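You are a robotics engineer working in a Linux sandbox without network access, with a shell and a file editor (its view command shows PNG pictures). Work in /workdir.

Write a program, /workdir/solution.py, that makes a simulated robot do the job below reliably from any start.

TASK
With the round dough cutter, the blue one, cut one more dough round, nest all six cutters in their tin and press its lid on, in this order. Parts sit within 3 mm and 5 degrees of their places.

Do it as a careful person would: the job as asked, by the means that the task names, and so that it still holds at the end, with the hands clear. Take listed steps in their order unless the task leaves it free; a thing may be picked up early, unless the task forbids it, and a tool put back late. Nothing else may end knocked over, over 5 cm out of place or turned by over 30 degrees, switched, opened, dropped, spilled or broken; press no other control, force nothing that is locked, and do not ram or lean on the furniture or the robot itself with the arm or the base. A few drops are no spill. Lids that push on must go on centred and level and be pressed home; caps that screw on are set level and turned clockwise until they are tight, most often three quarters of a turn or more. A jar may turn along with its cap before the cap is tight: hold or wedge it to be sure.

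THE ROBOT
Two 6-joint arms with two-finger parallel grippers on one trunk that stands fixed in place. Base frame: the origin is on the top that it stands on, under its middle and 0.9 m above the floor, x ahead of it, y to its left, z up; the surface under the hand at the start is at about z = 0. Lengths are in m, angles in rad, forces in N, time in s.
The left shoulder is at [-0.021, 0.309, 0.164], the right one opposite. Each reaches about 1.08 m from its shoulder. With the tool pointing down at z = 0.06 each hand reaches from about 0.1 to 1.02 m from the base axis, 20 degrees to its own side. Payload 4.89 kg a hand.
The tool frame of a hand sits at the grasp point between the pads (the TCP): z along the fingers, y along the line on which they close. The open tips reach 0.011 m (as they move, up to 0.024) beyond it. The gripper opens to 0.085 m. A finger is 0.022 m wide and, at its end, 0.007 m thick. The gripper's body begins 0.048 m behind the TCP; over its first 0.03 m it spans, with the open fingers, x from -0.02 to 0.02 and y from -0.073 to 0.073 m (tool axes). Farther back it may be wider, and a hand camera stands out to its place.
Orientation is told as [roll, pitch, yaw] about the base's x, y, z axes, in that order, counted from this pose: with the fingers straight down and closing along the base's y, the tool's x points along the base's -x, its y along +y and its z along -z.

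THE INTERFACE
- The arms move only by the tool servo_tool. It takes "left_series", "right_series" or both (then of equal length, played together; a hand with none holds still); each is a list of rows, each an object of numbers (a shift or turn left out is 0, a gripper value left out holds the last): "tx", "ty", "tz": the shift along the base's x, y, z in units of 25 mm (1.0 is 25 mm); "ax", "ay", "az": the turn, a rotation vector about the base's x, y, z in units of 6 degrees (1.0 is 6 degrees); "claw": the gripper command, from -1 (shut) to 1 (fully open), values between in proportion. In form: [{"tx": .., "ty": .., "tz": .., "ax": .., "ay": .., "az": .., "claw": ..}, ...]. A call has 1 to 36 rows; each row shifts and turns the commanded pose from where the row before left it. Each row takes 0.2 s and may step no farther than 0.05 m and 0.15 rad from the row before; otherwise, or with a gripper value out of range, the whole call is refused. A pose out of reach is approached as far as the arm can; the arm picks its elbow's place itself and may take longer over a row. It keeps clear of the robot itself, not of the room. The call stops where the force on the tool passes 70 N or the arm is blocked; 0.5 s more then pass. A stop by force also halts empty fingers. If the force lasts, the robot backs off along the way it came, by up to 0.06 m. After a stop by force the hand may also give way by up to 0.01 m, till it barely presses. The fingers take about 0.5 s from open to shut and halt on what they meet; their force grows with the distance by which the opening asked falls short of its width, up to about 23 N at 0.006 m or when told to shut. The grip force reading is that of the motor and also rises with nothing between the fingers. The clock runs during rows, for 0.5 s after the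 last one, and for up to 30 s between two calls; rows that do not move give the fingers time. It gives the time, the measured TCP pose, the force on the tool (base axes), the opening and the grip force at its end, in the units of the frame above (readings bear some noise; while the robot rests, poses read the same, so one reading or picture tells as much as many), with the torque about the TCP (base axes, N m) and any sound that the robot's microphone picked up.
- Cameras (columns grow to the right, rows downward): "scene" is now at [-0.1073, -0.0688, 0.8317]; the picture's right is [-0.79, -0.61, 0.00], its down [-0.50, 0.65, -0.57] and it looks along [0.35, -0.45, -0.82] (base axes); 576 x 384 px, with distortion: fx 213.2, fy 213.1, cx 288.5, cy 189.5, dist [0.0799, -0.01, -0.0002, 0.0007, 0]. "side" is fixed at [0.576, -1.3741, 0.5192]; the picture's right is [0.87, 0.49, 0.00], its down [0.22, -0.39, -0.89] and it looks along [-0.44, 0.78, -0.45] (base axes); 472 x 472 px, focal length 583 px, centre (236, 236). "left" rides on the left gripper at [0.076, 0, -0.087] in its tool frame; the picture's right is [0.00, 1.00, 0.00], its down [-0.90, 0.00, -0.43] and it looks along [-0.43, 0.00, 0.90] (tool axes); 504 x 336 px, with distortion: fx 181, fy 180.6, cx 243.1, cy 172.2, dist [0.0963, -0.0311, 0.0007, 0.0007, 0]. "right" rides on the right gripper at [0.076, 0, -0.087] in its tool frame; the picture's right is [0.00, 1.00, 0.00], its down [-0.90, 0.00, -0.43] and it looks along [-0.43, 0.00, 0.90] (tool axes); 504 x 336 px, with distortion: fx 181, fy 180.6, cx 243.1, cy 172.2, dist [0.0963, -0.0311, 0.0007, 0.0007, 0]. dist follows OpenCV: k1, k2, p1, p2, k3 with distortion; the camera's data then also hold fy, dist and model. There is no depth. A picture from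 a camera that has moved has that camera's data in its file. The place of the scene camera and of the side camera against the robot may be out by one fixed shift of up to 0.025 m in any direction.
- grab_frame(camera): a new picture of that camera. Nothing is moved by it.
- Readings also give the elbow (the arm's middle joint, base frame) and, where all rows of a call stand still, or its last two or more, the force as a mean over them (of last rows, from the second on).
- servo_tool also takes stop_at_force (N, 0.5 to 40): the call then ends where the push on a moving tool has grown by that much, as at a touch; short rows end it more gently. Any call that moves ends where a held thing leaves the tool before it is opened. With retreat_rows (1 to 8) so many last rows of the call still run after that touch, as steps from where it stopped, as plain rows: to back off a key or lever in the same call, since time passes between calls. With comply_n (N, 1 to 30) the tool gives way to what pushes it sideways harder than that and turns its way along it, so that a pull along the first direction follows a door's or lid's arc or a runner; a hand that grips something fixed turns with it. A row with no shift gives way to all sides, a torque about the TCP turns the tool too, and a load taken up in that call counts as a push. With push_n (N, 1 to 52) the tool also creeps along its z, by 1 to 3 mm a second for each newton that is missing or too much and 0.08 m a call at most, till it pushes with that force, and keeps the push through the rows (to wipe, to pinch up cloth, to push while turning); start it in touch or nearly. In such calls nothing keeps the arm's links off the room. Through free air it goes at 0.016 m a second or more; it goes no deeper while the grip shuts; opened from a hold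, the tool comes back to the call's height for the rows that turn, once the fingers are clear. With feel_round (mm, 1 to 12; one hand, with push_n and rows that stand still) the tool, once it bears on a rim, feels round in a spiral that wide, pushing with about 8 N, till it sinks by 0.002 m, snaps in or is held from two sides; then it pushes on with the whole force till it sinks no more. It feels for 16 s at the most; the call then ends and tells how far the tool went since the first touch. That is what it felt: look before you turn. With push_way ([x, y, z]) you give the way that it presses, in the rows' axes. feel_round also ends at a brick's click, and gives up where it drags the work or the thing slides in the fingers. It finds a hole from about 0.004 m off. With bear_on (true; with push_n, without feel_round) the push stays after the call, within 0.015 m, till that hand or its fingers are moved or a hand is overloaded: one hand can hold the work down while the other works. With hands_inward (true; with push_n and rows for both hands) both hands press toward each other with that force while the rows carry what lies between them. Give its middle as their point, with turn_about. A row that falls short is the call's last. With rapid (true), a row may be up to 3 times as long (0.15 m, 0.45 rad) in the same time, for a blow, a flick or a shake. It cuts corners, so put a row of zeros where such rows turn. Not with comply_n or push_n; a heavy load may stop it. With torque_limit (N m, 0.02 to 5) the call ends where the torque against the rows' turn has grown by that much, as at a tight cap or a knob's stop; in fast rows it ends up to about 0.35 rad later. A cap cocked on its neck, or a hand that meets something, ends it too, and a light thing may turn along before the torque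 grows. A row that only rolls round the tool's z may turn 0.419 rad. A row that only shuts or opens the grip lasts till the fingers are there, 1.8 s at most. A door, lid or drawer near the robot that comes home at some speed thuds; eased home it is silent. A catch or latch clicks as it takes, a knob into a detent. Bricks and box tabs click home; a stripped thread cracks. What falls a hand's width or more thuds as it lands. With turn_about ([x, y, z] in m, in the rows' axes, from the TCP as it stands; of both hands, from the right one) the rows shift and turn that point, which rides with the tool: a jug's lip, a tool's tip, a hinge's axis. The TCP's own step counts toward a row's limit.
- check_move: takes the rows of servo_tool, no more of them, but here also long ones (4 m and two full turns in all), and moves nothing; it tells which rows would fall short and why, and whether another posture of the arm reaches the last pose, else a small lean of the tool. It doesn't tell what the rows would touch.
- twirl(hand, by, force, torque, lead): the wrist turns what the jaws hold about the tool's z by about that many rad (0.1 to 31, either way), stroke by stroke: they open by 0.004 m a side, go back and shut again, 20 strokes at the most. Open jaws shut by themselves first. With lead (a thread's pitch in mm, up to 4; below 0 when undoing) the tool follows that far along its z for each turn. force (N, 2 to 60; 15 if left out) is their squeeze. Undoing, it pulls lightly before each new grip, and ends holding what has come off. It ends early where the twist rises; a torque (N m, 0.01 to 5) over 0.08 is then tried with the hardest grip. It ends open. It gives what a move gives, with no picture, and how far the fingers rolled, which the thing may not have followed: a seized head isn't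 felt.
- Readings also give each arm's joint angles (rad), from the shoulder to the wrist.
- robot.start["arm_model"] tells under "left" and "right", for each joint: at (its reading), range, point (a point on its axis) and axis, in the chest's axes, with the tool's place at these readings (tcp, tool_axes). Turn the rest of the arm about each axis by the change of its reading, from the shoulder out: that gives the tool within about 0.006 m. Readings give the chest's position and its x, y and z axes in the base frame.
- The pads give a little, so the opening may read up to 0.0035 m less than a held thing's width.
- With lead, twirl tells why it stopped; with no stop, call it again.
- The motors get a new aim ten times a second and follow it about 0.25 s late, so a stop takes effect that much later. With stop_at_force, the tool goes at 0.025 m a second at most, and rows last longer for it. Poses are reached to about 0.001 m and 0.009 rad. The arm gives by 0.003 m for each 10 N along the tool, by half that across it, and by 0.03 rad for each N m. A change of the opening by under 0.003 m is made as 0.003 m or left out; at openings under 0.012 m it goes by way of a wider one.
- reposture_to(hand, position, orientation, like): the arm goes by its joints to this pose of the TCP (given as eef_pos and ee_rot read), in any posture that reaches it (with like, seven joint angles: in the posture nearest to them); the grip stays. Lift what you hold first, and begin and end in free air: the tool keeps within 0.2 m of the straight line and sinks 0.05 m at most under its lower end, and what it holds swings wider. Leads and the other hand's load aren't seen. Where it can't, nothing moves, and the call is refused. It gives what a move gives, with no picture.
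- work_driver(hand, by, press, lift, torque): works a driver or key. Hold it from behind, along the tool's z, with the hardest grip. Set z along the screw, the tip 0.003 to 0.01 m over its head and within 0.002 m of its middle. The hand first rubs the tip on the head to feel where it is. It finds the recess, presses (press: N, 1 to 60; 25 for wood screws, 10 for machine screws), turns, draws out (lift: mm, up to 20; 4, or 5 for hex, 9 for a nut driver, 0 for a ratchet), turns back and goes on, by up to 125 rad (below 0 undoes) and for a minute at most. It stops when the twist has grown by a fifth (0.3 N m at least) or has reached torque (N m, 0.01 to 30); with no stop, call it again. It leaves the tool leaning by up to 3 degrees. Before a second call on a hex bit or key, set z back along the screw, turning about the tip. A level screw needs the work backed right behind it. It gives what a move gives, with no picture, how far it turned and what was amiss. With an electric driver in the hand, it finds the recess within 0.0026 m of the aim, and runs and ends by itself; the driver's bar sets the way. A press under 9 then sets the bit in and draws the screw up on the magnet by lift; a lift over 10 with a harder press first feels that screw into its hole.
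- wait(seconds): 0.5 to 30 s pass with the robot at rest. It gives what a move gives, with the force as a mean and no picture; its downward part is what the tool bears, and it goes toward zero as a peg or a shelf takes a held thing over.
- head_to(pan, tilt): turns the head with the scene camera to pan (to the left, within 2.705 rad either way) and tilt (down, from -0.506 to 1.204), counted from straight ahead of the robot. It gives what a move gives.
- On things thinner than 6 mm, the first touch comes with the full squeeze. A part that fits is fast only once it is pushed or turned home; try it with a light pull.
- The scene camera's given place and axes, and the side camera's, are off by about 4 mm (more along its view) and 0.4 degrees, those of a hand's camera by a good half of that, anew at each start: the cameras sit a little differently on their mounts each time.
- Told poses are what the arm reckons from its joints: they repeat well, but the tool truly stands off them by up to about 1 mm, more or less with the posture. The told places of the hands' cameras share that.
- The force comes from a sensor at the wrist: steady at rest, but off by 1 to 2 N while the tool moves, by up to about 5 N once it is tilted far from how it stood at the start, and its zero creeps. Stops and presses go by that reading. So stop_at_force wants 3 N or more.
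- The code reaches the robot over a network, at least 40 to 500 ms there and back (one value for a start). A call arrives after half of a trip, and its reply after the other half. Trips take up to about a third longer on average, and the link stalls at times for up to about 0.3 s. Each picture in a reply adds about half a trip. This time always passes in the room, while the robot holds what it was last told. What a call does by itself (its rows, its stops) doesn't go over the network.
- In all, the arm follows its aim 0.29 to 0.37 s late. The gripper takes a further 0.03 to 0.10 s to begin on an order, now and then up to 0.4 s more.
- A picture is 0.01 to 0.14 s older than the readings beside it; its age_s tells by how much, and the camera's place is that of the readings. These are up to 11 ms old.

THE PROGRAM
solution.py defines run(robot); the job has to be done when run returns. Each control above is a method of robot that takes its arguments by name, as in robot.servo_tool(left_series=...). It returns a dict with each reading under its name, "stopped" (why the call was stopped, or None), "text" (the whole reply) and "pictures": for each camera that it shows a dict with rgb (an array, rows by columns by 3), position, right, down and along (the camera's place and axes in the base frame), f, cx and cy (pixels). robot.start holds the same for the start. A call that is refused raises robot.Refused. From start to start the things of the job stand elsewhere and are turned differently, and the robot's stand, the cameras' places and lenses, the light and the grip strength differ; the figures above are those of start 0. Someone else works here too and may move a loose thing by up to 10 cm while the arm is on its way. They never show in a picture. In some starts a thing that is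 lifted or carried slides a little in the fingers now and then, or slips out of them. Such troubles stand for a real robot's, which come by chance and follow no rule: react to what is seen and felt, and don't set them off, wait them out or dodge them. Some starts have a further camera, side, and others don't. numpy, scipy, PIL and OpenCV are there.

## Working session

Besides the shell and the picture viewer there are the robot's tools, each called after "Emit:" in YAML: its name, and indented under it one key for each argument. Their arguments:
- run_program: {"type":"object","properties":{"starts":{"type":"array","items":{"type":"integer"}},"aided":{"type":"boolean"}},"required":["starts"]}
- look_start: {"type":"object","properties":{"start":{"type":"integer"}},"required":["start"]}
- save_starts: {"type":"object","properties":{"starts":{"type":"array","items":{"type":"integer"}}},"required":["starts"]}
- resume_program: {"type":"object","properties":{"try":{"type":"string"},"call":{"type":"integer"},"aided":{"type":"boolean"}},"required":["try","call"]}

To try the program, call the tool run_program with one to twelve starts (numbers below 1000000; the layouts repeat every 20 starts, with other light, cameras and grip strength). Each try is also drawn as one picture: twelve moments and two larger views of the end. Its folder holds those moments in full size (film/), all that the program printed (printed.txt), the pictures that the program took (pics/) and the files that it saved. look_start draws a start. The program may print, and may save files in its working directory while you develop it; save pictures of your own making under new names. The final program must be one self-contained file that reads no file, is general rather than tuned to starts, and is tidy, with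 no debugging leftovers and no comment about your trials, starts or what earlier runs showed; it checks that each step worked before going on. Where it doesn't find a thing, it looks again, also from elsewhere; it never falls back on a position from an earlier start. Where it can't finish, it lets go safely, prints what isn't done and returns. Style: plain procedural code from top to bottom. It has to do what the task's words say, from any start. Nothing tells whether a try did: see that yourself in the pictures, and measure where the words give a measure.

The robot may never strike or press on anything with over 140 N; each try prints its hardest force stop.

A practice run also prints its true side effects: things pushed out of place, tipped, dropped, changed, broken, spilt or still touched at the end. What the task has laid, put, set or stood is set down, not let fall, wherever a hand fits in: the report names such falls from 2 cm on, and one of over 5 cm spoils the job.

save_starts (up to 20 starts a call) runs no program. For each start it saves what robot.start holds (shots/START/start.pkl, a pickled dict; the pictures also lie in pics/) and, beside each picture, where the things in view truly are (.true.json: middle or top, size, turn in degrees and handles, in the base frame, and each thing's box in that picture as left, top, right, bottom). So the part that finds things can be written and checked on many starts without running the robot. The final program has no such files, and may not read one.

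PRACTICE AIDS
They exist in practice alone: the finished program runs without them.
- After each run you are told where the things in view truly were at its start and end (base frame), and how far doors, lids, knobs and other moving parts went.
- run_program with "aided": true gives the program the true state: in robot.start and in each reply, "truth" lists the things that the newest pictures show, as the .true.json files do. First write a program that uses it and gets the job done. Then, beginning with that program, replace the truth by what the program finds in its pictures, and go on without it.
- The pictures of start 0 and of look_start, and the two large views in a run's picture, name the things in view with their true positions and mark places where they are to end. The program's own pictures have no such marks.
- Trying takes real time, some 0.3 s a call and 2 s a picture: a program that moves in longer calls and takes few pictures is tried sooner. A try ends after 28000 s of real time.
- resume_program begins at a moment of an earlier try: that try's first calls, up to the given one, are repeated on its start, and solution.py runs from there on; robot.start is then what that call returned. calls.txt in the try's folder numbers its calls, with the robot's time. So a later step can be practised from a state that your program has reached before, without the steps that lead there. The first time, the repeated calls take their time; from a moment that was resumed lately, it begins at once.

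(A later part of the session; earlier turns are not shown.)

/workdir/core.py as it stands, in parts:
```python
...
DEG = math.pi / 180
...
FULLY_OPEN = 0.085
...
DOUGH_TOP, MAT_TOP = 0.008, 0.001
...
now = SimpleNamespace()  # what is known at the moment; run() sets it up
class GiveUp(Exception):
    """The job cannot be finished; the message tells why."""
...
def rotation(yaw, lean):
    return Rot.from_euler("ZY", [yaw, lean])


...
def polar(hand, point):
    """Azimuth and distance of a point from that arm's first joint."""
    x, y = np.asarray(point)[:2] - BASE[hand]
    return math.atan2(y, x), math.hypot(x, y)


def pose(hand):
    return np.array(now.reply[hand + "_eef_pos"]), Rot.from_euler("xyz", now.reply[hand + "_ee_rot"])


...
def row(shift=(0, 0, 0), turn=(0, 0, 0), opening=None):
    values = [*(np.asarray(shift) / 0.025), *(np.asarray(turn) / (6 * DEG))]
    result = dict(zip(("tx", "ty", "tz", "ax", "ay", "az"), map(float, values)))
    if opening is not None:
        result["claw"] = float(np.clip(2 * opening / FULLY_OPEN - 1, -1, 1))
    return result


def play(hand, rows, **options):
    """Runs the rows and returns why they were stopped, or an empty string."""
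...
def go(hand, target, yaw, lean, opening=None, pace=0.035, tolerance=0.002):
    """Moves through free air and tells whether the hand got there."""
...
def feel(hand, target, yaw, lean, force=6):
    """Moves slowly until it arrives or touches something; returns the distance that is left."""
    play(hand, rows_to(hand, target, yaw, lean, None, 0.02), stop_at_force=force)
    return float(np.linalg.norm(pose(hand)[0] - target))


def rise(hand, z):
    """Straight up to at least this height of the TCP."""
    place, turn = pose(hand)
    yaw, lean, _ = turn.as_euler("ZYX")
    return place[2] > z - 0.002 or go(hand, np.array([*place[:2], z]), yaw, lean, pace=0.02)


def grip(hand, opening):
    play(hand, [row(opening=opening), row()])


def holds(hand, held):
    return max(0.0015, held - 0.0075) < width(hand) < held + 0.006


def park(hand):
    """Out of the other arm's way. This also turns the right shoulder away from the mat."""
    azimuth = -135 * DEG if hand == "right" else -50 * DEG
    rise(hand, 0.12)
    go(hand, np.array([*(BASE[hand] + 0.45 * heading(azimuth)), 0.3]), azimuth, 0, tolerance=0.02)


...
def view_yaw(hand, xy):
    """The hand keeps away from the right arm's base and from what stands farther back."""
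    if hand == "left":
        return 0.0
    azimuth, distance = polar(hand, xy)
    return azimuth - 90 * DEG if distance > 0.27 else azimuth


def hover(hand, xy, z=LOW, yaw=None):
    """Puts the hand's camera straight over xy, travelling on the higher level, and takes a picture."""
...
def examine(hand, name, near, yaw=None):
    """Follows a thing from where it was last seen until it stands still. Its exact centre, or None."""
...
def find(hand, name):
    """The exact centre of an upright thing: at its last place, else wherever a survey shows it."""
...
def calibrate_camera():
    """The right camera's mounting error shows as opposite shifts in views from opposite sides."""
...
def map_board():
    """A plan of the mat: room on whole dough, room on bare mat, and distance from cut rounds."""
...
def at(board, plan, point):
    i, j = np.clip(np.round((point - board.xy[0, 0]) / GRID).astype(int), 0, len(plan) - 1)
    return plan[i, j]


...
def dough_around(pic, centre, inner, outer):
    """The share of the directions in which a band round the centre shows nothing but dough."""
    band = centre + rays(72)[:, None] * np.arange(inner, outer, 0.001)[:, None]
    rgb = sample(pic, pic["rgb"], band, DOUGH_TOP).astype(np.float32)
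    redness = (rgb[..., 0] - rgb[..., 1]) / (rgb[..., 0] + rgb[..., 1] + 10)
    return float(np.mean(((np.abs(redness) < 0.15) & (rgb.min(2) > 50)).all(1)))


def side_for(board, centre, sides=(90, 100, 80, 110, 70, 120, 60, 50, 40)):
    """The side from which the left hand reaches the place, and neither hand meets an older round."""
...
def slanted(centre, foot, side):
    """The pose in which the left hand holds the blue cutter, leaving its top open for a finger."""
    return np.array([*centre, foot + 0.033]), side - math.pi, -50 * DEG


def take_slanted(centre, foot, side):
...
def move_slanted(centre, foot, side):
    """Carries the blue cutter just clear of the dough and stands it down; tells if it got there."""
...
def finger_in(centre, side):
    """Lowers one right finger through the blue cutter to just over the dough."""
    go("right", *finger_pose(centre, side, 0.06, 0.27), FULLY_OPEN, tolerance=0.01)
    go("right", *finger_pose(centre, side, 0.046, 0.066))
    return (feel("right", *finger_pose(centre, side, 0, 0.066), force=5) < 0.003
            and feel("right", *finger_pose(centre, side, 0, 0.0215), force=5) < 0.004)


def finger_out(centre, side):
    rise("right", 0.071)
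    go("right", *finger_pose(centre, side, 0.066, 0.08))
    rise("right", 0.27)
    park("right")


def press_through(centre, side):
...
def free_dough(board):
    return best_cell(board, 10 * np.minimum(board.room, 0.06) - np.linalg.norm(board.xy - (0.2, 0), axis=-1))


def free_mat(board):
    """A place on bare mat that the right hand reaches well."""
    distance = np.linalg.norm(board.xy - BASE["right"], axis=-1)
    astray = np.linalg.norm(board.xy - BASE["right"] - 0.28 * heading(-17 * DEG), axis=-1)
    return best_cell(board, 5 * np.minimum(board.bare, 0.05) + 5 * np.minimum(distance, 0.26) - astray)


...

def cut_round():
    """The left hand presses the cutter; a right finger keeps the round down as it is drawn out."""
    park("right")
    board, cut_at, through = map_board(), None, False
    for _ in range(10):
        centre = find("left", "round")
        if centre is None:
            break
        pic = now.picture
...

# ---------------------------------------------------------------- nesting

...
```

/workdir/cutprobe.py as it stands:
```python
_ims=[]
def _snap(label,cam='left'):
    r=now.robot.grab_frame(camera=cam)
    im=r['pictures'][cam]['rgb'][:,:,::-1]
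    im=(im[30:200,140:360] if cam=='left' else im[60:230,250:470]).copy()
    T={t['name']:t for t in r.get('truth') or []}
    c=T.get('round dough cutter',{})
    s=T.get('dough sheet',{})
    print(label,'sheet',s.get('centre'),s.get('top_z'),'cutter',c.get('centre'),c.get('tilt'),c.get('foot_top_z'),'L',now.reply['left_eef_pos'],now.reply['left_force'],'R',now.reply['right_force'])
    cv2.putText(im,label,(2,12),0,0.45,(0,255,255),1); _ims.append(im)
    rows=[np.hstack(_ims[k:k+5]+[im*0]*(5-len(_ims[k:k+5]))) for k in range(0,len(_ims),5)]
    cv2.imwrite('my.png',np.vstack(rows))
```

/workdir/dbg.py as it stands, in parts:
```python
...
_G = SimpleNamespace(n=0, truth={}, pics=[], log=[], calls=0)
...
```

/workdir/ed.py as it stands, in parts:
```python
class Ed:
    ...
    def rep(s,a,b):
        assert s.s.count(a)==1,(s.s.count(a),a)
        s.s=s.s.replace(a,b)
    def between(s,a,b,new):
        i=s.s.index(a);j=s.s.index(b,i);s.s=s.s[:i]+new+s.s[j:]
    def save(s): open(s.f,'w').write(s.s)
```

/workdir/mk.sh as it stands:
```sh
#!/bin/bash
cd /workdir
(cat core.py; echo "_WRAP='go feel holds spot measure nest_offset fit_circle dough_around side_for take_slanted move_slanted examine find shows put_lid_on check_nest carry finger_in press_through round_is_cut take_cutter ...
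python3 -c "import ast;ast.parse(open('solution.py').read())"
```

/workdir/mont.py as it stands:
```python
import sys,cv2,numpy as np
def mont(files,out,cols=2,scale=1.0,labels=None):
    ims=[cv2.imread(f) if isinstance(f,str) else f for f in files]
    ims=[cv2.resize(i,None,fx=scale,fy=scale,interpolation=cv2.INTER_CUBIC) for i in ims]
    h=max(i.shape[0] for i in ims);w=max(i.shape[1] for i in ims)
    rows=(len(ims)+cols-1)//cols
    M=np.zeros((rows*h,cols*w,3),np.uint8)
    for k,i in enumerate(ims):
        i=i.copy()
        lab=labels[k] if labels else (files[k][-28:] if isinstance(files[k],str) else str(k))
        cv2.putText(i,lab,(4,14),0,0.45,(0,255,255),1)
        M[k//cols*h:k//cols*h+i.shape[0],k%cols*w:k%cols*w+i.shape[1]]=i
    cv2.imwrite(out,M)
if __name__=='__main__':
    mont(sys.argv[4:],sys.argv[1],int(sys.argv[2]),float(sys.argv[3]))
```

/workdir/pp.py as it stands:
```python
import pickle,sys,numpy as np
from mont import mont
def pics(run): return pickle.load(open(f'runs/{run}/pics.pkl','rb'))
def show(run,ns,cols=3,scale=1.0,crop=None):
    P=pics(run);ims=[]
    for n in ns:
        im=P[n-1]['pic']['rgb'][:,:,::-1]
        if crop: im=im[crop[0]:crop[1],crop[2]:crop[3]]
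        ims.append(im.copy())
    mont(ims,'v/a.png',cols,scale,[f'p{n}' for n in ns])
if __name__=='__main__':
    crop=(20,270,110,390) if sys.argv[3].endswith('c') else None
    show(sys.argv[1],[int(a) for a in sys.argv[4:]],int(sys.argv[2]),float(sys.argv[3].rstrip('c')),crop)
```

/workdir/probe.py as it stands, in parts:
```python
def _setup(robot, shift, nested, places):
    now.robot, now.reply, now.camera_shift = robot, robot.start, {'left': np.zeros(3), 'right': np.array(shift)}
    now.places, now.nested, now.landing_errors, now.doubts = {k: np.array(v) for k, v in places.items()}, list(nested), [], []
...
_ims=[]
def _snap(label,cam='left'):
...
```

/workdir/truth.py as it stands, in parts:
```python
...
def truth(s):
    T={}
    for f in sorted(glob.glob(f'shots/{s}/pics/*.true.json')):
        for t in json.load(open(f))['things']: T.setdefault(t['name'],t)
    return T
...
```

Emit:
resume_program:
  try: "040_start302"
  call: 64
  aided: true

```text
start 302: the program ran to its end; ended at 145 s after 19 calls; force stops 0; side effects: cutter is still touched; dough sheet is still touched; picture: runs/047_start302/film.png
truly, at the start (base frame, m): round dough cutter middle [0.217, -0.413, 0.018], turned -105.0 degrees; dough sheet middle [0.389, -0.166, 0.004]; cutter tin middle [0.183, -0.588, 0.022], turned -92.0 degrees; giant dough cutter middle [0.012, -0.66, 0.017], turned 120.0 degrees; wide dough cutter middle [0.162, -0.715, 0.017], turned -90.0 degrees; large dough cutter middle [0.269, -0.775, 0.017], turned -21.0 degrees; small dough cutter middle [0.307, -0.64, 0.017], turned -106.0 degrees; tiny dough cutter middle [0.352, -0.55, 0.017], turned 74.0 degrees; cutter tin lid middle [0.056, -0.883, 0.019], turned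 -126.0 degrees; kitchen scale tare button middle [0.234, -1.025, 0.019], slid to -0.0 (shut 0.0, open 0.002); silicone baking mat middle [0.45, -0.15, 0.0], its own corners [[0.199, 0.2, 0.0], [0.198, -0.5, 0.0], [0.701, -0.5, 0.0], [0.702, 0.2, 0.0]], 99% lying open; kitchen scale middle [0.32, -0.97, 0.009], turned -90.0 degrees; artificial mandarin plant middle [0.568, -0.418, 0.119], turned -40.0 degrees; dough round middle [0.274, -0.204, 0.006]; mug middle [0.51, -0.885, 0.048], turned -150.0 degrees; dough round middle [0.284, -0.264, 0.005]
truly, at the end (base frame, m): round dough cutter middle [0.323, -0.073, 0.052], turned -79.0 degrees; dough sheet middle [0.389, -0.166, 0.005]; cutter tin middle [0.183, -0.588, 0.022], turned -92.0 degrees; giant dough cutter middle [0.012, -0.66, 0.017], turned 120.0 degrees; wide dough cutter middle [0.162, -0.715, 0.017], turned -90.0 degrees; large dough cutter middle [0.269, -0.775, 0.017], turned -21.0 degrees; small dough cutter middle [0.307, -0.64, 0.017], turned -106.0 degrees; tiny dough cutter middle [0.352, -0.55, 0.017], turned 74.0 degrees; cutter tin lid middle [0.056, -0.883, 0.019], turned -126.0 degrees; dough round middle [0.274, -0.204, 0.006]; silicone baking mat middle [0.45, -0.151, 0.0], its own corners [[0.198, 0.198, 0.0], [0.199, -0.5, 0.0], [0.701, -0.5, 0.0], [0.7, 0.2, 0.0]], 99% lying open; dough scrap middle [0.252, -0.245, 0.004]; dough round middle [0.284, -0.264, 0.005]; rolling pin middle [0.43, 0.29, 0.028], turned 2.0 degrees; artificial mandarin plant middle [0.569, -0.418, 0.119], turned -40.0 degrees
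truly, parts that move: kitchen scale tare button slides from 0 (shut) to 2 (open) mm: -0 at the start, -0 to -0 on the way, -0 at the end
p10 sheet [0.389, -0.166, 0.005] 0.009 cutter [0.323, -0.072, 0.018] 0 [0.001, 0.035] L [0.3235, -0.0731, 0.0334] [0.7, -0.6, 3.7] R [-0.3, 0.4, 0.2]
p24 sheet [0.389, -0.166, 0.005] 0.016 cutter [0.325, -0.073, 0.017] 0 [0.0, 0.034] L [0.3246, -0.0741, 0.0326] [2.8, -5.4, 24.3] R [-0.2, 0.4, 0.4]
0.019 sheet [0.389, -0.166, 0.005] 0.009 cutter [0.323, -0.072, 0.023] 3 [0.004, 0.042] L [0.323, -0.0742, 0.0393] [-0.8, 0.0, 3.6] R [-0.1, 0.3, 0.4]
0.026 sheet [0.389, -0.166, 0.005] 0.011 cutter [0.323, -0.072, 0.038] 3 [0.02, 0.057] L [0.3228, -0.0735, 0.0542] [0.0, -1.4, -2.2] R [-0.3, 0.4, 0.0]
0.029 sheet [0.389, -0.166, 0.005] 0.011 cutter [0.322, -0.073, 0.046] 3 [0.026, 0.065] L [0.3224, -0.0747, 0.0613] [0.0, -1.7, -2.4] R [-0.5, 0.6, 0.7]
0.032 sheet [0.389, -0.166, 0.005] 0.013 cutter [0.323, -0.073, 0.047] 3 [0.028, 0.066] L [0.3231, -0.0745, 0.0629] [-0.4, -1.9, -1.7] R [-0.4, 0.6, -0.1]
0.035 sheet [0.389, -0.166, 0.005] 0.013 cutter [0.323, -0.073, 0.048] 3 [0.029, 0.066] L [0.3228, -0.0742, 0.0634] [0.0, -2.0, -1.4] R [-0.5, 0.5, -0.4]
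0.038 sheet [0.389, -0.166, 0.005] 0.013 cutter [0.323, -0.073, 0.049] 1 [0.031, 0.066] L [0.3228, -0.0741, 0.0644] [-0.3, -1.8, -1.5] R [0.2, 0.2, -0.3]
0.041 sheet [0.389, -0.166, 0.005] 0.014 cutter [0.323, -0.073, 0.052] 7 [0.031, 0.072] L [0.3224, -0.0749, 0.0674] [-0.1, -1.5, -1.3] R [-0.3, 0.0, -0.1]
r sheet [0.389, -0.166, 0.005] 0.014 cutter [0.323, -0.073, 0.052] 7 [0.031, 0.072] L [0.3224, -0.0749, 0.0674] [-0.1, -1.5, -1.3] R [-0.3, 0.0, -0.1]
```

```bash
cd /workdir && cat ed.py && python3 - <<'E'
from ed import Ed
e=Ed()
e.between('def calibrate_camera():','# ---------------------------------------------------------------- cutting','''def calibrate_camera(hand, name, turn):
    """Looks at a thing that was just found from another side: the camera's mounting error turns along."""
    centre, first_turn = now.places[name], pose(hand)[1]
    other = examine(hand, name, centre, view_yaw(hand, centre) + turn)
    if other is None:
        return False
    error = np.linalg.solve(np.eye(2) - rotation(turn, 0).as_matrix()[:2, :2], other - centre)
    if np.linalg.norm(error) > 0.008:
        return False
    now.camera_shift[hand] = now.camera_shift[hand] + first_turn.inv().apply([*error, 0])
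    now.places[name] = centre + error
    return True


def calibrate_right_camera():
    for name in ("lid", "large", "wide", "lid"):
        centre = find("right", name)
        if centre is not None and polar("right", centre)[1] > 0.3 and calibrate_camera("right", name, math.pi):
            return
    raise GiveUp("the right hand's camera could not be checked")


''')
e.rep('        calibrate_camera()\n','        calibrate_right_camera()\n')
e.between('def press_through(centre, side):','def free_dough','''def press_through():
    """Presses the held cutter firmly down onto the mat; tells if it went the dough's depth."""
    start = pose("left")[0][2]
    for force in (10, 22, 34):
        play("left", [row()] * 6, push_n=force, push_way=[0, 0, -1])
        if force > 20 and start - pose("left")[0][2] > DOUGH_TOP - MAT_TOP - 0.0007:
            return True
    return False


def draw_out(centre, side):
    """Lifts the cutter as high as the finger inside it allows."""
    play("left", [row((0, 0, 0.005))] * 4)
    go("left", *slanted(centre, 0.025, side), pace=0.008)


''')
e.rep('''                cut_at, through = centre, press_through(centre, side) or through
                go("left", *slanted(centre, 0.019, side), pace=0.008)
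''','''                cut_at, through = centre, press_through() or through
                draw_out(centre, side)
''')
e.rep('''        side = side_for(board, centre)
        if not take''','''        if cut_at is None and on_whole_dough and calibrate_camera("left", "round", -90 * DEG):
            centre = now.places["round"]
        side = side_for(board, centre)
        if not take''')
e.rep('abs(radius - 0.029) < 0.004 and','abs(radius - 0.028) < 0.005 and')
e.save()
E
cat setup_probe.py cutprobe.py > probe.py; cat >> probe.py <<'E'
_do=draw_out; _ric=round_is_cut; _pt=press_through; _out=[]
def _S():
    r=now.robot.grab_frame(camera='left'); T={t['name']:t for t in r['truth']}
    return r,T.get('dough sheet',{}),T.get('round dough cutter',{})
def press_through():
    r,s,c=_S(); z0=pose('left')[0][2]; off=((np.array(c['centre'][:2])-pose('left')[0][:2])*1e3).round()
    ok=_pt(); r,s2,c=_S()
    _out.append('off%s d%.1f F%d foot%d t%d top%d'%(off.astype(int).tolist(),(z0-pose('left')[0][2])*1e3,now.reply['left_force'][2],c['foot_top_z'][0]*1e3,c['tilt'],s2['top_z']*1e3)); return ok
def draw_out(c,side):
    _do(c,side); r,s,k=_S(); _out[-1]+=' >%d t%d'%(s['top_z']*1e3,k['tilt'])
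    _ims.append(r['pictures']['left']['rgb'][20:170,170:320,::-1].copy())
def round_is_cut(c):
    ok=_ric(c); _ims.append(now.picture['rgb'][55:205,175:325,::-1].copy())
    s=_G.truth['dough sheet']; _out[-1]+=' end%d %s %s'%(s['top_z']*1e3,s['centre'][:2],ok); return ok
def _probe(robot):
    _setup(robot,(0,0,0),[],{})
    try:
        for k in range(3): cut_round()
    finally:
        print('\n'.join(_out)); cv2.imwrite('my.png',np.hstack((_ims+[_ims[0]*0]*6)[:6]))
_run=_probe
E
./mk.sh probe.py
```

```text
class Ed:
    def __init__(s,f='core.py'): s.f=f;s.s=open(f).read()
    def rep(s,a,b):
        assert s.s.count(a)==1,(s.s.count(a),a)
        s.s=s.s.replace(a,b)
    def between(s,a,b,new):
        i=s.s.index(a);j=s.s.index(b,i);s.s=s.s[:i]+new+s.s[j:]
    def save(s): open(s.f,'w').write(s.s)
```

Emit:
run_program:
  starts: [302,309]
  aided: true

```text
start 302: the program ran to its end; ended at 414 s after 201 calls; force stops 0; side effects: none; picture: runs/048_start302/film.png
truly, at the start (base frame, m): round dough cutter middle [0.217, -0.413, 0.018], turned -105.0 degrees; dough sheet middle [0.389, -0.166, 0.004]; cutter tin middle [0.183, -0.588, 0.022], turned -92.0 degrees; giant dough cutter middle [0.012, -0.66, 0.017], turned 120.0 degrees; wide dough cutter middle [0.162, -0.715, 0.017], turned -90.0 degrees; large dough cutter middle [0.269, -0.775, 0.017], turned -21.0 degrees; small dough cutter middle [0.307, -0.64, 0.017], turned -106.0 degrees; tiny dough cutter middle [0.352, -0.55, 0.017], turned 74.0 degrees; cutter tin lid middle [0.056, -0.883, 0.019], turned -126.0 degrees; kitchen scale tare button middle [0.234, -1.025, 0.019], slid to -0.0 (shut 0.0, open 0.002); silicone baking mat middle [0.45, -0.15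, 0.0], its own corners [[0.199, 0.2, 0.0], [0.198, -0.5, 0.0], [0.701, -0.5, 0.0], [0.702, 0.2, 0.0]], 99% lying open; kitchen scale middle [0.32, -0.97, 0.009], turned -90.0 degrees; artificial mandarin plant middle [0.568, -0.418, 0.119], turned -40.0 degrees; dough round middle [0.274, -0.204, 0.006]; mug middle [0.51, -0.885, 0.048], turned -150.0 degrees; dough round middle [0.284, -0.264, 0.005]
truly, at the end (base frame, m): round dough cutter middle [0.321, -0.444, 0.018], turned -77.0 degrees; dough sheet middle [0.391, -0.165, 0.005]; cutter tin middle [0.183, -0.588, 0.022], turned -92.0 degrees; giant dough cutter middle [0.012, -0.66, 0.017], turned 120.0 degrees; wide dough cutter middle [0.162, -0.715, 0.017], turned -90.0 degrees; large dough cutter middle [0.269, -0.775, 0.017], turned -21.0 degrees; small dough cutter middle [0.307, -0.64, 0.017], turned -106.0 degrees; tiny dough cutter middle [0.352, -0.55, 0.017], turned 74.0 degrees; cutter tin lid middle [0.056, -0.883, 0.019], turned -126.0 degrees; rolling pin middle [0.43, 0.29, 0.028], turned 2.0 degrees; silicone baking mat middle [0.451, -0.15, 0.0], its own corners [[0.2, 0.198, 0.0], [0.198, -0.497, 0.0], [0.701, -0.5, 0.0], [0.701, 0.199, 0.0]], 99% lying open; dough round middle [0.275, -0.202, 0.006]; dough scrap middle [0.254, -0.243, 0.004]
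truly, parts that move: kitchen scale tare button slides from 0 (shut) to 2 (open) mm: -0 at the start, -0 to -0 on the way, -0 at the end
off[0, -1] d5.8 F32 foot0 t2 top13 >9 t6 end9 [0.39, -0.166] True
off[1, 0] d6.8 F21 foot0 t1 top17 >9 t0 end9 [0.389, -0.166] True
off[1, 0] d8.5 F21 foot0 t1 top11 >9 t3 end9 [0.391, -0.165] True

start 309: the program ran to its end; ended at 275 s after 174 calls; force stops 0; side effects: none; picture: runs/048_start309/film.png
truly, at the start (base frame, m): round dough cutter middle [0.302, -0.282, 0.025], turned -83.0 degrees; dough sheet middle [0.389, -0.316, 0.004]; cutter tin middle [0.195, -0.728, 0.022], turned -86.0 degrees; giant dough cutter middle [0.019, -0.676, 0.017], turned -68.0 degrees; wide dough cutter middle [0.166, -0.878, 0.017], turned -89.0 degrees; large dough cutter middle [0.285, -0.962, 0.017], turned -12.0 degrees; small dough cutter middle [0.282, -0.842, 0.017], turned 6.0 degrees; tiny dough cutter middle [0.298, -0.68, 0.017], turned -103.0 degrees; cutter tin lid middle [0.08, -1.066, 0.019], turned 95.0 degrees; serving plate middle [0.45, -0.88, 0.01], turned -90.0 degrees; mug middle [0.51, -1.035, 0.048], turned -150.0 degrees; kitchen scale middle [0.32, -1.12, 0.009], turned -90.0 degrees; rolling pin middle [0.43, 0.14, 0.028], turned 2.0 degrees; measuring jug middle [0.64, -0.865, 0.073], turned -120.0 degrees; oil dish middle [0.79, -0.01, 0.023], turned -90.0 degrees; bag of flour middle [0.82, 0.14, 0.094], turned -85.0 degrees
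truly, at the end (base frame, m): round dough cutter middle [0.326, -0.521, 0.018], turned -109.0 degrees; dough sheet middle [0.392, -0.317, 0.005]; cutter tin middle [0.195, -0.728, 0.022], turned -86.0 degrees; giant dough cutter middle [0.019, -0.676, 0.017], turned -68.0 degrees; wide dough cutter middle [0.166, -0.878, 0.017], turned -89.0 degrees; large dough cutter middle [0.285, -0.962, 0.017], turned -12.0 degrees; small dough cutter middle [0.282, -0.842, 0.017], turned 6.0 degrees; tiny dough cutter middle [0.298, -0.68, 0.017], turned -103.0 degrees; cutter tin lid middle [0.08, -1.066, 0.019], turned 95.0 degrees; rolling pin middle [0.43, 0.14, 0.028], turned 2.0 degrees
off[-1, 0] d7.9 F23 foot0 t0 top16 >9 t0 end9 [0.389, -0.316] True
off[0, 0] d7.5 F23 foot0 t0 top16 >9 t0 end9 [0.39, -0.316] True
off[-1, -1] d8.0 F21 foot0 t0 top16 >9 t1 end9 [0.392, -0.317] True
```

```bash
cd /workdir && cat > my.py <<'E'
import sys,glob,cv2,numpy as np
ims=[]
for r in sorted(glob.glob('runs/%s*'%sys.argv[1])):
    im=cv2.imread(r+'/my.png')
    if im is None: continue
    cv2.putText(im,r.split('start')[1],(2,12),0,0.45,(0,255,255),1); ims.append(im)
cols=int(sys.argv[2]) if len(sys.argv)>2 else 1
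while len(ims)%cols: ims.append(ims[0]*0)
im=np.vstack([np.hstack(ims[k:k+cols]) for k in range(0,len(ims),cols)])
s=float(sys.argv[3]) if len(sys.argv)>3 else 1
cv2.imwrite('v/a.png',cv2.resize(im,None,fx=s,fy=s,interpolation=cv2.INTER_AREA if s<1 else cv2.INTER_LINEAR))
E
python3 my.py 048 1 1.3; grep -h "calibrate_camera\|go left" runs/048*/log.txt
```

```text
[15 c8 p1] go left [0.2629, -0.414, 0.29] 0.0000 0.2618 0.0850 -> False 
[59 c35 p8] calibrate_camera left round -1.5708 -> True 
[153 c76 p14] go left [0.3789, -0.45, 0.29] 0.0000 0.2618 0.0850 -> False 
[159 c80 p14] go left [0.3789, -0.45, 0.075] 0.0000 0.2618 0.0850 -> False 
[195 c100 p21] calibrate_camera left round -1.5708 -> True 
[287 c141 p27] go left [0.4429, -0.45, 0.29] 0.0000 0.2618 0.0850 -> False 
[292 c145 p27] go left [0.4429, -0.45, 0.075] 0.0000 0.2618 0.0850 -> False 
[330 c167 p35] calibrate_camera left round -1.5708 -> True 
[14 c10 p5] calibrate_camera left round -1.5708 -> True 
[82 c49 p11] go left [0.3789, -0.522, 0.29] 0.0000 0.2618 0.0850 -> False 
[85 c53 p11] go left [0.3789, -0.522, 0.075] 0.0000 0.2618 0.0850 -> False 
[113 c74 p18] calibrate_camera left round -1.5708 -> True 
[181 c112 p24] go left [0.4609, -0.516, 0.29] 0.0000 0.2618 0.0850 -> False 
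[184 c116 p24] go left [0.4609, -0.516, 0.075] 0.0000 0.2618 0.0850 -> False 
[214 c138 p29] go left [0.3863, -0.3741, 0.075] -1.5708 0.2618 0.0850 -> False 
[214 c140 p31] calibrate_camera left round -1.5708 -> True 
[218 c145 p31] go left [0.3924, -0.3608, 0.12] -1.3270 0.2440 -> False 
```

View /workdir/v/a.png

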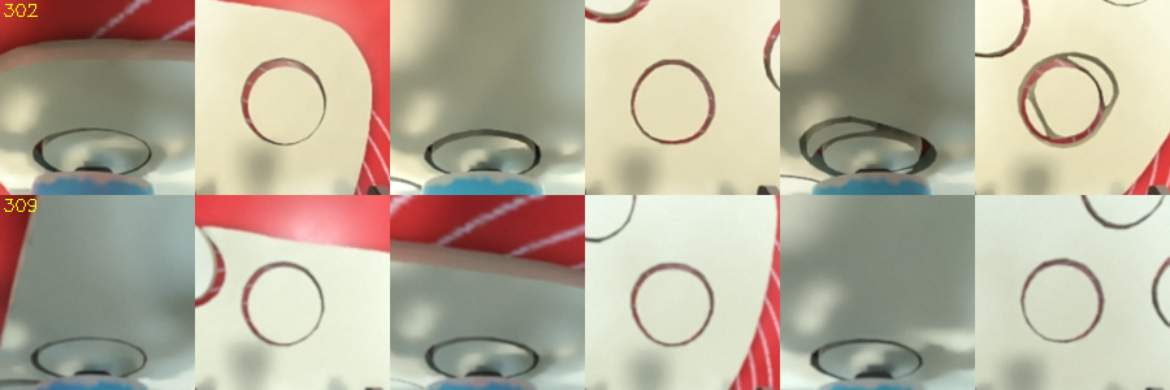

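```bash
cd /workdir && grep -v "fit_circle\|spot\|dough_around" runs/048_start302/log.txt | awk -F'[][ ]' '$2>=290' | cut -c1-150; python3 pp.py 048_start302 4 1.3c 32 34 36 37
```

```text
[292 c145 p27] go left [0.4429, -0.45, 0.075] 0.0000 0.2618 0.0850 -> False 
[292 c146 p28] measure round [0.392, -0.45] -> [0.3919, -0.4458] err [-2.1, 4.2]
[292 c147 p29] measure round [0.3919, -0.4458] -> [0.3918, -0.4457] err [-2.2, 4.3]
[292 c147 p29] examine left round [0.392, -0.45] -> [0.3918, -0.4458] 
[292 c147 p29] find left round -> [0.3918, -0.4458] 
[292 c148 p29] side_for [0.3918, -0.4458] -> 1.5708 
[300 c151 p30] shows round [0.3918, -0.4458] 0.0180 -> True 
[304 c152 p30] feel left [0.3918, -0.4458, 0.034] -1.5708 -0.8727 -> 0.0003 F [-0.1, -1.6, -1.4] z 0.034
[306 c153 p30] holds left 0.0600 -> True w 0.0605
[306 c153 p30] take_slanted [0.3918, -0.4458] 0.0010 1.5708 -> True 
[306 c154 p30] side_for [0.416, -0.094] -> 1.5708 
[308 c155 p30] holds left 0.0600 -> True w 0.0605
[313 c156 p30] holds left 0.0600 -> True w 0.0605
[313 c157 p30] STOP stopped in row 2 (left hand): the force on the tool changed by as much as was asked; the commanded pose now li
[315 c157 p30] feel left [0.416, -0.094, 0.04] -1.5708 -0.8727 -> 0.0019 F [-0.1, -1.7, -1.4] z 0.0416
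[318 c159 p30] move_slanted [0.416, -0.094] 0.0080 1.5708 -> True 
[325 c163 p32] measure round [0.4172, -0.1105] -> [0.4167, -0.1103] err [0.7, -0.3]
[325 c164 p33] measure round [0.4167, -0.1103] -> [0.4167, -0.1103] err [0.7, -0.3]
[325 c164 p33] examine left round [0.4152, -0.0945] -> [0.4167, -0.1103] 
[325 c164 p33] find left round -> [0.4167, -0.1103] 
[330 c166 p34] measure round [0.4167, -0.1103] -> [0.4166, -0.11] err [0.6, -0.0]
[330 c167 p35] measure round [0.4166, -0.11] -> [0.4165, -0.11] err [0.5, -0.0]
[330 c167 p35] examine left round [0.4167, -0.1103] -1.5708 -> [0.4166, -0.11] 
[330 c167 p35] calibrate_camera left round -1.5708 -> True 
[330 c168 p35] side_for [0.4168, -0.1101] -> 1.5708 
[339 c172 p36] shows round [0.4168, -0.1101] 0.0250 -> True 
[343 c173 p36] feel left [0.4168, -0.1101, 0.041] -1.5708 -0.8727 -> 0.0006 F [-0.2, -1.5, -0.9] z 0.0413
[345 c174 p36] holds left 0.0600 -> True w 0.0598
[345 c174 p36] take_slanted [0.4168, -0.1101] 0.0080 1.5708 -> True 
[360 c178 p36] feel right [0.4168, -0.1641, 0.066] 0.0000 0 -> 0.0004 F [-0.9, -0.1, 0.5] z 0.0658
[363 c179 p36] feel right [0.4168, -0.1641, 0.0215] 0.0000 0 -> 0.0004 F [0.1, 0.4, 0.8] z 0.0215
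[363 c179 p36] finger_in [0.4168, -0.1101] 1.5708 -> True 
[363 c179 p36] holds left 0.0600 -> True w 0.0598
[368 c182 p37] press_through -> True 
[390 c192 p39] side_for [0.32, -0.448] -> 1.5708 
[392 c193 p39] holds left 0.0600 -> True w 0.0598
[396 c194 p39] holds left 0.0600 -> True w 0.0588
[396 c195 p39] STOP stopped in row 2 (left hand): the force on the tool changed by as much as was asked; the commanded pose now li
[399 c195 p39] feel left [0.32, -0.448, 0.033] -1.5708 -0.8727 -> 0.0034 F [-0.5, -1.8, 0.2] z 0.0363
[403 c197 p39] move_slanted [0.32, -0.448] 0.0010 1.5708 -> True 
[407 c199 p40] round_is_cut [0.4168, -0.1101] -> True 
```

View /workdir/v/a.png

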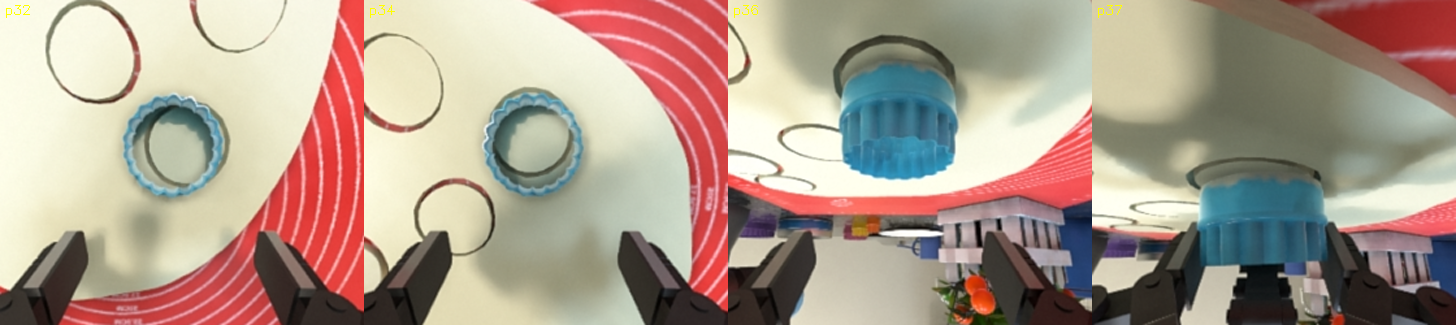

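```bash
cd /workdir && cp probe.py probe_cuts.py && cat setup_probe.py cutprobe.py > probe.py; cat >> probe.py <<'E'
def _probe(robot):
    _setup(robot,(0,0,0),[],{})
    c,side=np.array([0.416,-0.094]),math.pi/2
    _snap('over')
    feel("left", *slanted(c, DOUGH_TOP - 0.001, side), force=4); _snap('down')
    grip('left',FULLY_OPEN); _snap('open')
    rise('left',0.12); _snap('up')
    hover('left',c); _snap('hover')
_run=_probe
E
./mk.sh probe.py
```

```text
(no output)
```

Emit:
resume_program:
  try: "048_start302"
  call: 156
  aided: true

```text
start 302: the program ran to its end; ended at 328 s after 10 calls; force stops 0; side effects: none; picture: runs/049_start302/film.png
truly, at the start (base frame, m): round dough cutter middle [0.217, -0.413, 0.018], turned -105.0 degrees; dough sheet middle [0.389, -0.166, 0.004]; cutter tin middle [0.183, -0.588, 0.022], turned -92.0 degrees; giant dough cutter middle [0.012, -0.66, 0.017], turned 120.0 degrees; wide dough cutter middle [0.162, -0.715, 0.017], turned -90.0 degrees; large dough cutter middle [0.269, -0.775, 0.017], turned -21.0 degrees; small dough cutter middle [0.307, -0.64, 0.017], turned -106.0 degrees; tiny dough cutter middle [0.352, -0.55, 0.017], turned 74.0 degrees; cutter tin lid middle [0.056, -0.883, 0.019], turned -126.0 degrees; kitchen scale tare button middle [0.234, -1.025, 0.019], slid to -0.0 (shut 0.0, open 0.002); silicone baking mat middle [0.45, -0.15, 0.0], its own corners [[0.199, 0.2, 0.0], [0.198, -0.5, 0.0], [0.701, -0.5, 0.0], [0.702, 0.2, 0.0]], 99% lying open; kitchen scale middle [0.32, -0.97, 0.009], turned -90.0 degrees; artificial mandarin plant middle [0.568, -0.418, 0.119], turned -40.0 degrees; dough round middle [0.274, -0.204, 0.006]; mug middle [0.51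, -0.885, 0.048], turned -150.0 degrees; dough round middle [0.284, -0.264, 0.005]
truly, at the end (base frame, m): round dough cutter middle [0.415, -0.1, 0.024], turned -76.0 degrees; dough sheet middle [0.392, -0.165, 0.005]; cutter tin middle [0.183, -0.588, 0.022], turned -92.0 degrees; giant dough cutter middle [0.012, -0.66, 0.017], turned 120.0 degrees; wide dough cutter middle [0.162, -0.715, 0.017], turned -90.0 degrees; large dough cutter middle [0.269, -0.775, 0.017], turned -21.0 degrees; small dough cutter middle [0.307, -0.64, 0.017], turned -106.0 degrees; tiny dough cutter middle [0.352, -0.55, 0.017], turned 74.0 degrees; cutter tin lid middle [0.056, -0.883, 0.019], turned -126.0 degrees; silicone baking mat middle [0.451, -0.15, 0.0], its own corners [[0.201, 0.198, 0.0], [0.198, -0.497, 0.0], [0.701, -0.5, 0.0], [0.701, 0.199, 0.0]], 99% lying open; dough round middle [0.276, -0.202, 0.006]; dough round middle [0.285, -0.262, 0.005]; dough scrap middle [0.254, -0.243, 0.004]; artificial mandarin plant middle [0.575, -0.419, 0.119], turned -39.0 degrees; rolling pin middle [0.43, 0.29, 0.028], turned 2.0 degrees; oil dish middle [0.79, 0.14, 0.023], turned -90.0 degrees
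truly, parts that move: kitchen scale tare button slides from 0 (shut) to 2 (open) mm: -0 at the start, -0 to -0 on the way, -0 at the end
over sheet [0.389, -0.166, 0.005] 0.009 cutter [0.416, -0.099, 0.044] 1 [0.027, 0.061] L [0.4157, -0.0936, 0.0608] [0.4, -1.8, -1.4] R [-0.2, -0.2, 0.2]
down sheet [0.392, -0.165, 0.005] 0.009 cutter [0.415, -0.099, 0.025] 1 [0.007, 0.042] L [0.4151, -0.0944, 0.0417] [-0.2, -1.7, -1.6] R [-0.2, -0.2, 0.2]
open sheet [0.392, -0.165, 0.005] 0.009 cutter [0.415, -0.1, 0.024] 1 [0.006, 0.041] L [0.4157, -0.0937, 0.0417] [0.4, -1.6, -1.0] R [-0.2, 0.0, 0.0]
up sheet [0.392, -0.165, 0.005] 0.009 cutter [0.415, -0.1, 0.024] 1 [0.006, 0.041] L [0.4159, -0.0936, 0.1201] [-0.5, -1.1, -1.5] R [-0.1, 0.0, 0.1]
hover sheet [0.392, -0.165, 0.005] 0.009 cutter [0.415, -0.1, 0.024] 1 [0.006, 0.041] L [0.4667, -0.0945, 0.0754] [-0.8, 0.3, -0.4] R [-0.3, -0.1, 0.2]
```

```bash
cd /workdir && python3 - <<'E'
from ed import Ed
e=Ed()
e.between('def calibrate_camera(hand, name, turn):','def calibrate_right_camera','''def calibrate_camera(hand, name, turn):
    """Looks at a thing that was just found from another side: the camera's mounting error turns along."""
    centre, first_turn = now.places[name], pose(hand)[1]
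    other = examine(hand, name, centre, view_yaw(hand, centre) + turn)
    again = examine(hand, name, centre)
    if other is None or again is None or np.linalg.norm(again - centre) > 0.0015:
        return False
    error = np.linalg.solve(np.eye(2) - rotation(turn, 0).as_matrix()[:2, :2], other - centre)
    if np.linalg.norm(error) > 0.008:
        return False
    now.camera_shift[hand] = now.camera_shift[hand] + first_turn.inv().apply([*error, 0])
    now.places[name] = centre + error
    return True


''')
e.rep('slanted(centre, foot - 0.001, side), force=4)','slanted(centre, foot, side), force=4)')
e.between('def cut_round():','# ---------------------------------------------------------------- nesting','''def round_came_along():
    """Whether dough is seen in the blue cutter, which stands on the bare mat."""
    centre = find("left", "round")
    return centre is not None and dough_around(now.picture, centre, 0.008, 0.011) > 0.25


def cut_round():
    """The left hand presses the cutter; a right finger keeps the round down as it is drawn out."""
    park("right")
    board, round_at, through = map_board(), None, False
    for _ in range(10):
        centre = find("left", "round")
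        if centre is None:
            break
        pic = now.picture
        over_round = round_at is not None and np.linalg.norm(centre - round_at) < 0.008
        on_dough = not over_round and dough_around(pic, centre, 0.004, 0.016) > 0.5
        on_whole_dough = at(board, board.room, centre) > 0.042 or (
            dough_around(pic, centre, 0.0372, 0.039) > 0.95 and dough_around(pic, centre, 0.002, 0.02) > 0.95)
        if round_at is None and on_whole_dough and calibrate_camera("left", "round", -90 * DEG):
            centre = now.places["round"]
        side = side_for(board, centre)
        if not take_slanted(centre, DOUGH_TOP if on_dough else MAT_TOP, side):
            continue
        if round_at is None and not on_whole_dough:
            move_slanted(free_dough(board), DOUGH_TOP, side_for(board, free_dough(board)))
            continue
        if round_at is None or over_round:
            ready = finger_in(centre, side) and holds("left", 0.060)
            if ready:
                round_at, through = centre, through or press_through()
                draw_out(centre, side)
            finger_out(centre, side)
            if not ready:
                grip("left", FULLY_OPEN)
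                continue
        if not move_slanted(free_mat(board), MAT_TOP, side_for(board, free_mat(board))):
            continue
        seen = round_is_cut(round_at)
        if not seen and round_came_along():
            round_at, board = now.places["round"], map_board()
        elif not seen and not through:
            round_at, board = None, map_board()
        else:
            if not seen:
                now.doubts.append("the cutter went through the dough, but the round was not seen lying there")
            park("left")
            return
    raise GiveUp("the blue cutter could not be found, pressed through the dough or put down again")


''')
e.save()
E
cat setup_probe.py > probe.py; python3 - <<'E' >> /workdir/probe.py
import re
s=open('/workdir/core.py').read()
f=s[s.index('def cut_round():'):s.index('# ---------------------------------------------------------------- nesting')]
f=f.replace('    park("right")\n    board, round_at, through = map_board(), None, False\n','    print(round_is_cut(np.array([0.3227,-0.0742])), round_came_along())\n    round_at, board, through = now.places["round"], map_board(), True\n')
print(f)
print('''def _probe(robot):
    _setup(robot,(0,0,0),[],{'round':(0.328,-0.45)})
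    cut_round(); print(now.doubts, _G.truth['dough sheet'])
_run=_probe''')
E
./mk.sh probe.py
```

```text
(no output)
```

Emit:
resume_program:
  try: "040_start302"
  call: 77
  aided: true

```text
start 302: the program ran to its end; ended at 275 s after 69 calls; force stops 0; side effects: none; picture: runs/050_start302/film.png
truly, at the start (base frame, m): round dough cutter middle [0.217, -0.413, 0.018], turned -105.0 degrees; dough sheet middle [0.389, -0.166, 0.004]; cutter tin middle [0.183, -0.588, 0.022], turned -92.0 degrees; giant dough cutter middle [0.012, -0.66, 0.017], turned 120.0 degrees; wide dough cutter middle [0.162, -0.715, 0.017], turned -90.0 degrees; large dough cutter middle [0.269, -0.775, 0.017], turned -21.0 degrees; small dough cutter middle [0.307, -0.64, 0.017], turned -106.0 degrees; tiny dough cutter middle [0.352, -0.55, 0.017], turned 74.0 degrees; cutter tin lid middle [0.056, -0.883, 0.019], turned -126.0 degrees; kitchen scale tare button middle [0.234, -1.025, 0.019], slid to -0.0 (shut 0.0, open 0.002); silicone baking mat middle [0.45, -0.15, 0.0], its own corners [[0.199, 0.2, 0.0], [0.198, -0.5, 0.0], [0.701, -0.5, 0.0], [0.702, 0.2, 0.0]], 99% lying open; kitchen scale middle [0.32, -0.97, 0.009], turned -90.0 degrees; artificial mandarin plant middle [0.568, -0.418, 0.119], turned -40.0 degrees; dough round middle [0.274, -0.204, 0.006]; mug middle [0.51, -0.885, 0.048], turned -150.0 degrees; dough round middle [0.284, -0.264, 0.005]
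truly, at the end (base frame, m): round dough cutter middle [0.399, -0.452, 0.022], turned -74.0 degrees; dough sheet middle [0.391, -0.18, 0.005]; cutter tin middle [0.183, -0.588, 0.022], turned -92.0 degrees; giant dough cutter middle [0.012, -0.66, 0.017], turned 120.0 degrees; wide dough cutter middle [0.162, -0.715, 0.017], turned -90.0 degrees; large dough cutter middle [0.269, -0.775, 0.017], turned -21.0 degrees; small dough cutter middle [0.307, -0.64, 0.017], turned -106.0 degrees; tiny dough cutter middle [0.352, -0.55, 0.017], turned 74.0 degrees; cutter tin lid middle [0.056, -0.883, 0.019], turned -126.0 degrees; serving plate middle [0.45, -0.73, 0.01], turned -90.0 degrees; rolling pin middle [0.43, 0.29, 0.028], turned 2.0 degrees; silicone baking mat middle [0.449, -0.151, 0.0], its own corners [[0.198, 0.197, 0.0], [0.199, -0.5, 0.0], [0.701, -0.5, 0.0], [0.698, 0.198, 0.0]], 99% lying open; artificial mandarin plant middle [0.577, -0.421, 0.119], turned -40.0 degrees; measuring jug middle [0.64, -0.715, 0.073], turned -120.0 degrees; mug middle [0.51, -0.885, 0.048], turned -150.0 degrees; dough round middle [0.273, -0.206, 0.006]
truly, parts that move: kitchen scale tare button slides from 0 (shut) to 2 (open) mm: -0 at the start, -0 to -0 on the way, -0 at the end
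False False
['the cutter went through the dough, but the round was not seen lying there'] {'name': 'dough sheet', 'centre': [0.391, -0.18, 0.005], 'corners': [[0.502, -0.09, 0.008], [0.283, -0.028, 0.008], [0.353, -0.416, 0.001], [0.395, -0.43, 0.048]], 'top_z': 0.052}
```

```bash
cd /workdir && grep -v "fit_circle\|spot" runs/050_start302/log.txt | cut -c1-150; python3 -c "
from pp import *
print(len(pics('050_start302')))"; python3 pp.py 050_start302 5 1.1c 1 2 3 4 5 6 7 8 9 10
```

```text
[158 c2 p1] round_is_cut [0.3227, -0.0742] -> False 
[166 c6 p1] go left [0.3789, -0.45, 0.075] 0.0000 0.2618 0.0850 -> False 
[166 c7 p2] measure round [0.324, -0.45] -> [0.3237, -0.4487] err [-2.3, -0.7]
[166 c8 p3] measure round [0.3237, -0.4487] -> [0.3236, -0.4486] err [-2.4, -0.6]
[166 c8 p3] examine left round [0.328, -0.45] -> [0.3236, -0.4487] 
[166 c8 p3] find left round -> [0.3236, -0.4487] 
[166 c8 p3] dough_around [0.3236, -0.4487] 0.0080 0.0110 -> 0.0000 
[175 c12 p3] go left [0.3825, -0.4088, 0.29] -0.0020 0.2580 -> False 
[184 c18 p4] go left [0.3729, -0.452, 0.29] 0.0000 0.2618 0.0850 -> False 
[190 c22 p4] go left [0.3729, -0.452, 0.075] 0.0000 0.2618 0.0850 -> False 
[190 c23 p5] measure round [0.322, -0.452] -> [0.3229, -0.4479] err [-3.1, 0.1]
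[190 c24 p6] measure round [0.3229, -0.4479] -> [0.3229, -0.4479] err [-3.1, 0.1]
[190 c24 p6] examine left round [0.322, -0.452] -> [0.3229, -0.4479] 
[190 c24 p6] find left round -> [0.3229, -0.4479] 
[190 c24 p6] dough_around [0.3229, -0.4479] 0.0372 0.0390 -> 0.2639 
[190 c25 p6] side_for [0.3229, -0.4479] -> 1.5708 
[198 c28 p7] shows round [0.3229, -0.4479] 0.0180 -> True 
[202 c29 p7] feel left [0.3229, -0.4479, 0.034] -1.5708 -0.8727 -> 0.0006 F [0.1, -1.4, -1.3] z 0.0343
[204 c30 p7] holds left 0.0600 -> True w 0.0598
[204 c30 p7] take_slanted [0.3229, -0.4479] 0.0010 1.5708 -> True 
[215 c33 p7] feel right [0.3229, -0.5019, 0.066] 0.0000 0 -> 0.0008 F [-0.3, -0.7, 0.0] z 0.0657
[218 c34 p7] feel right [0.3229, -0.5019, 0.0215] 0.0000 0 -> 0.0003 F [-0.4, 0.2, 0.4] z 0.0218
[218 c34 p7] finger_in [0.3229, -0.4479] 1.5708 -> True 
[218 c34 p7] holds left 0.0600 -> True w 0.0598
[233 c43 p7] go right [-0.2582, -0.7382, 0.3] -2.3562 0 -> False 
[233 c44 p7] side_for [0.402, -0.45] -> 1.5708 
[233 c44 p7] holds left 0.0600 -> True w 0.0598
[236 c45 p7] holds left 0.0600 -> True w 0.0598
[238 c46 p7] feel left [0.402, -0.45, 0.034] -1.5708 -0.8727 -> 0.0007 F [0.0, -1.7, -0.6] z 0.0347
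[242 c48 p7] move_slanted [0.402, -0.45] 0.0010 1.5708 -> True 
[250 c52 p7] go left [0.3738, -0.4479, 0.075] 0.0000 0.2618 0.0850 -> False 
[250 c53 p8] round_is_cut [0.3229, -0.4479] -> False 
[256 c57 p8] go left [0.4527, -0.4499, 0.075] 0.0000 0.2618 0.0850 -> False 
[256 c58 p9] measure round [0.3978, -0.4539] -> [0.3949, -0.4523] err [-4.1, -0.3]
[263 c62 p9] go left [0.4458, -0.4523, 0.075] 0.0000 0.2618 0.0850 -> False 
[263 c63 p10] measure round [0.3969, -0.4543] -> [0.3929, -0.4521] err [-6.1, -0.1]
[263 c64 p11] measure round [0.3929, -0.4521] -> [0.3929, -0.4523] err [-6.1, -0.3]
[263 c64 p11] examine left round [0.4018, -0.4499] -> [0.3929, -0.4522] 
[263 c64 p11] find left round -> [0.3929, -0.4522] 
[263 c64 p11] dough_around [0.3929, -0.4522] 0.0080 0.0110 -> 0.0278 
[270 c68 p11] go left [0.387, -0.4378, 0.12] -0.3520 -0.0190 -> False 
11
```

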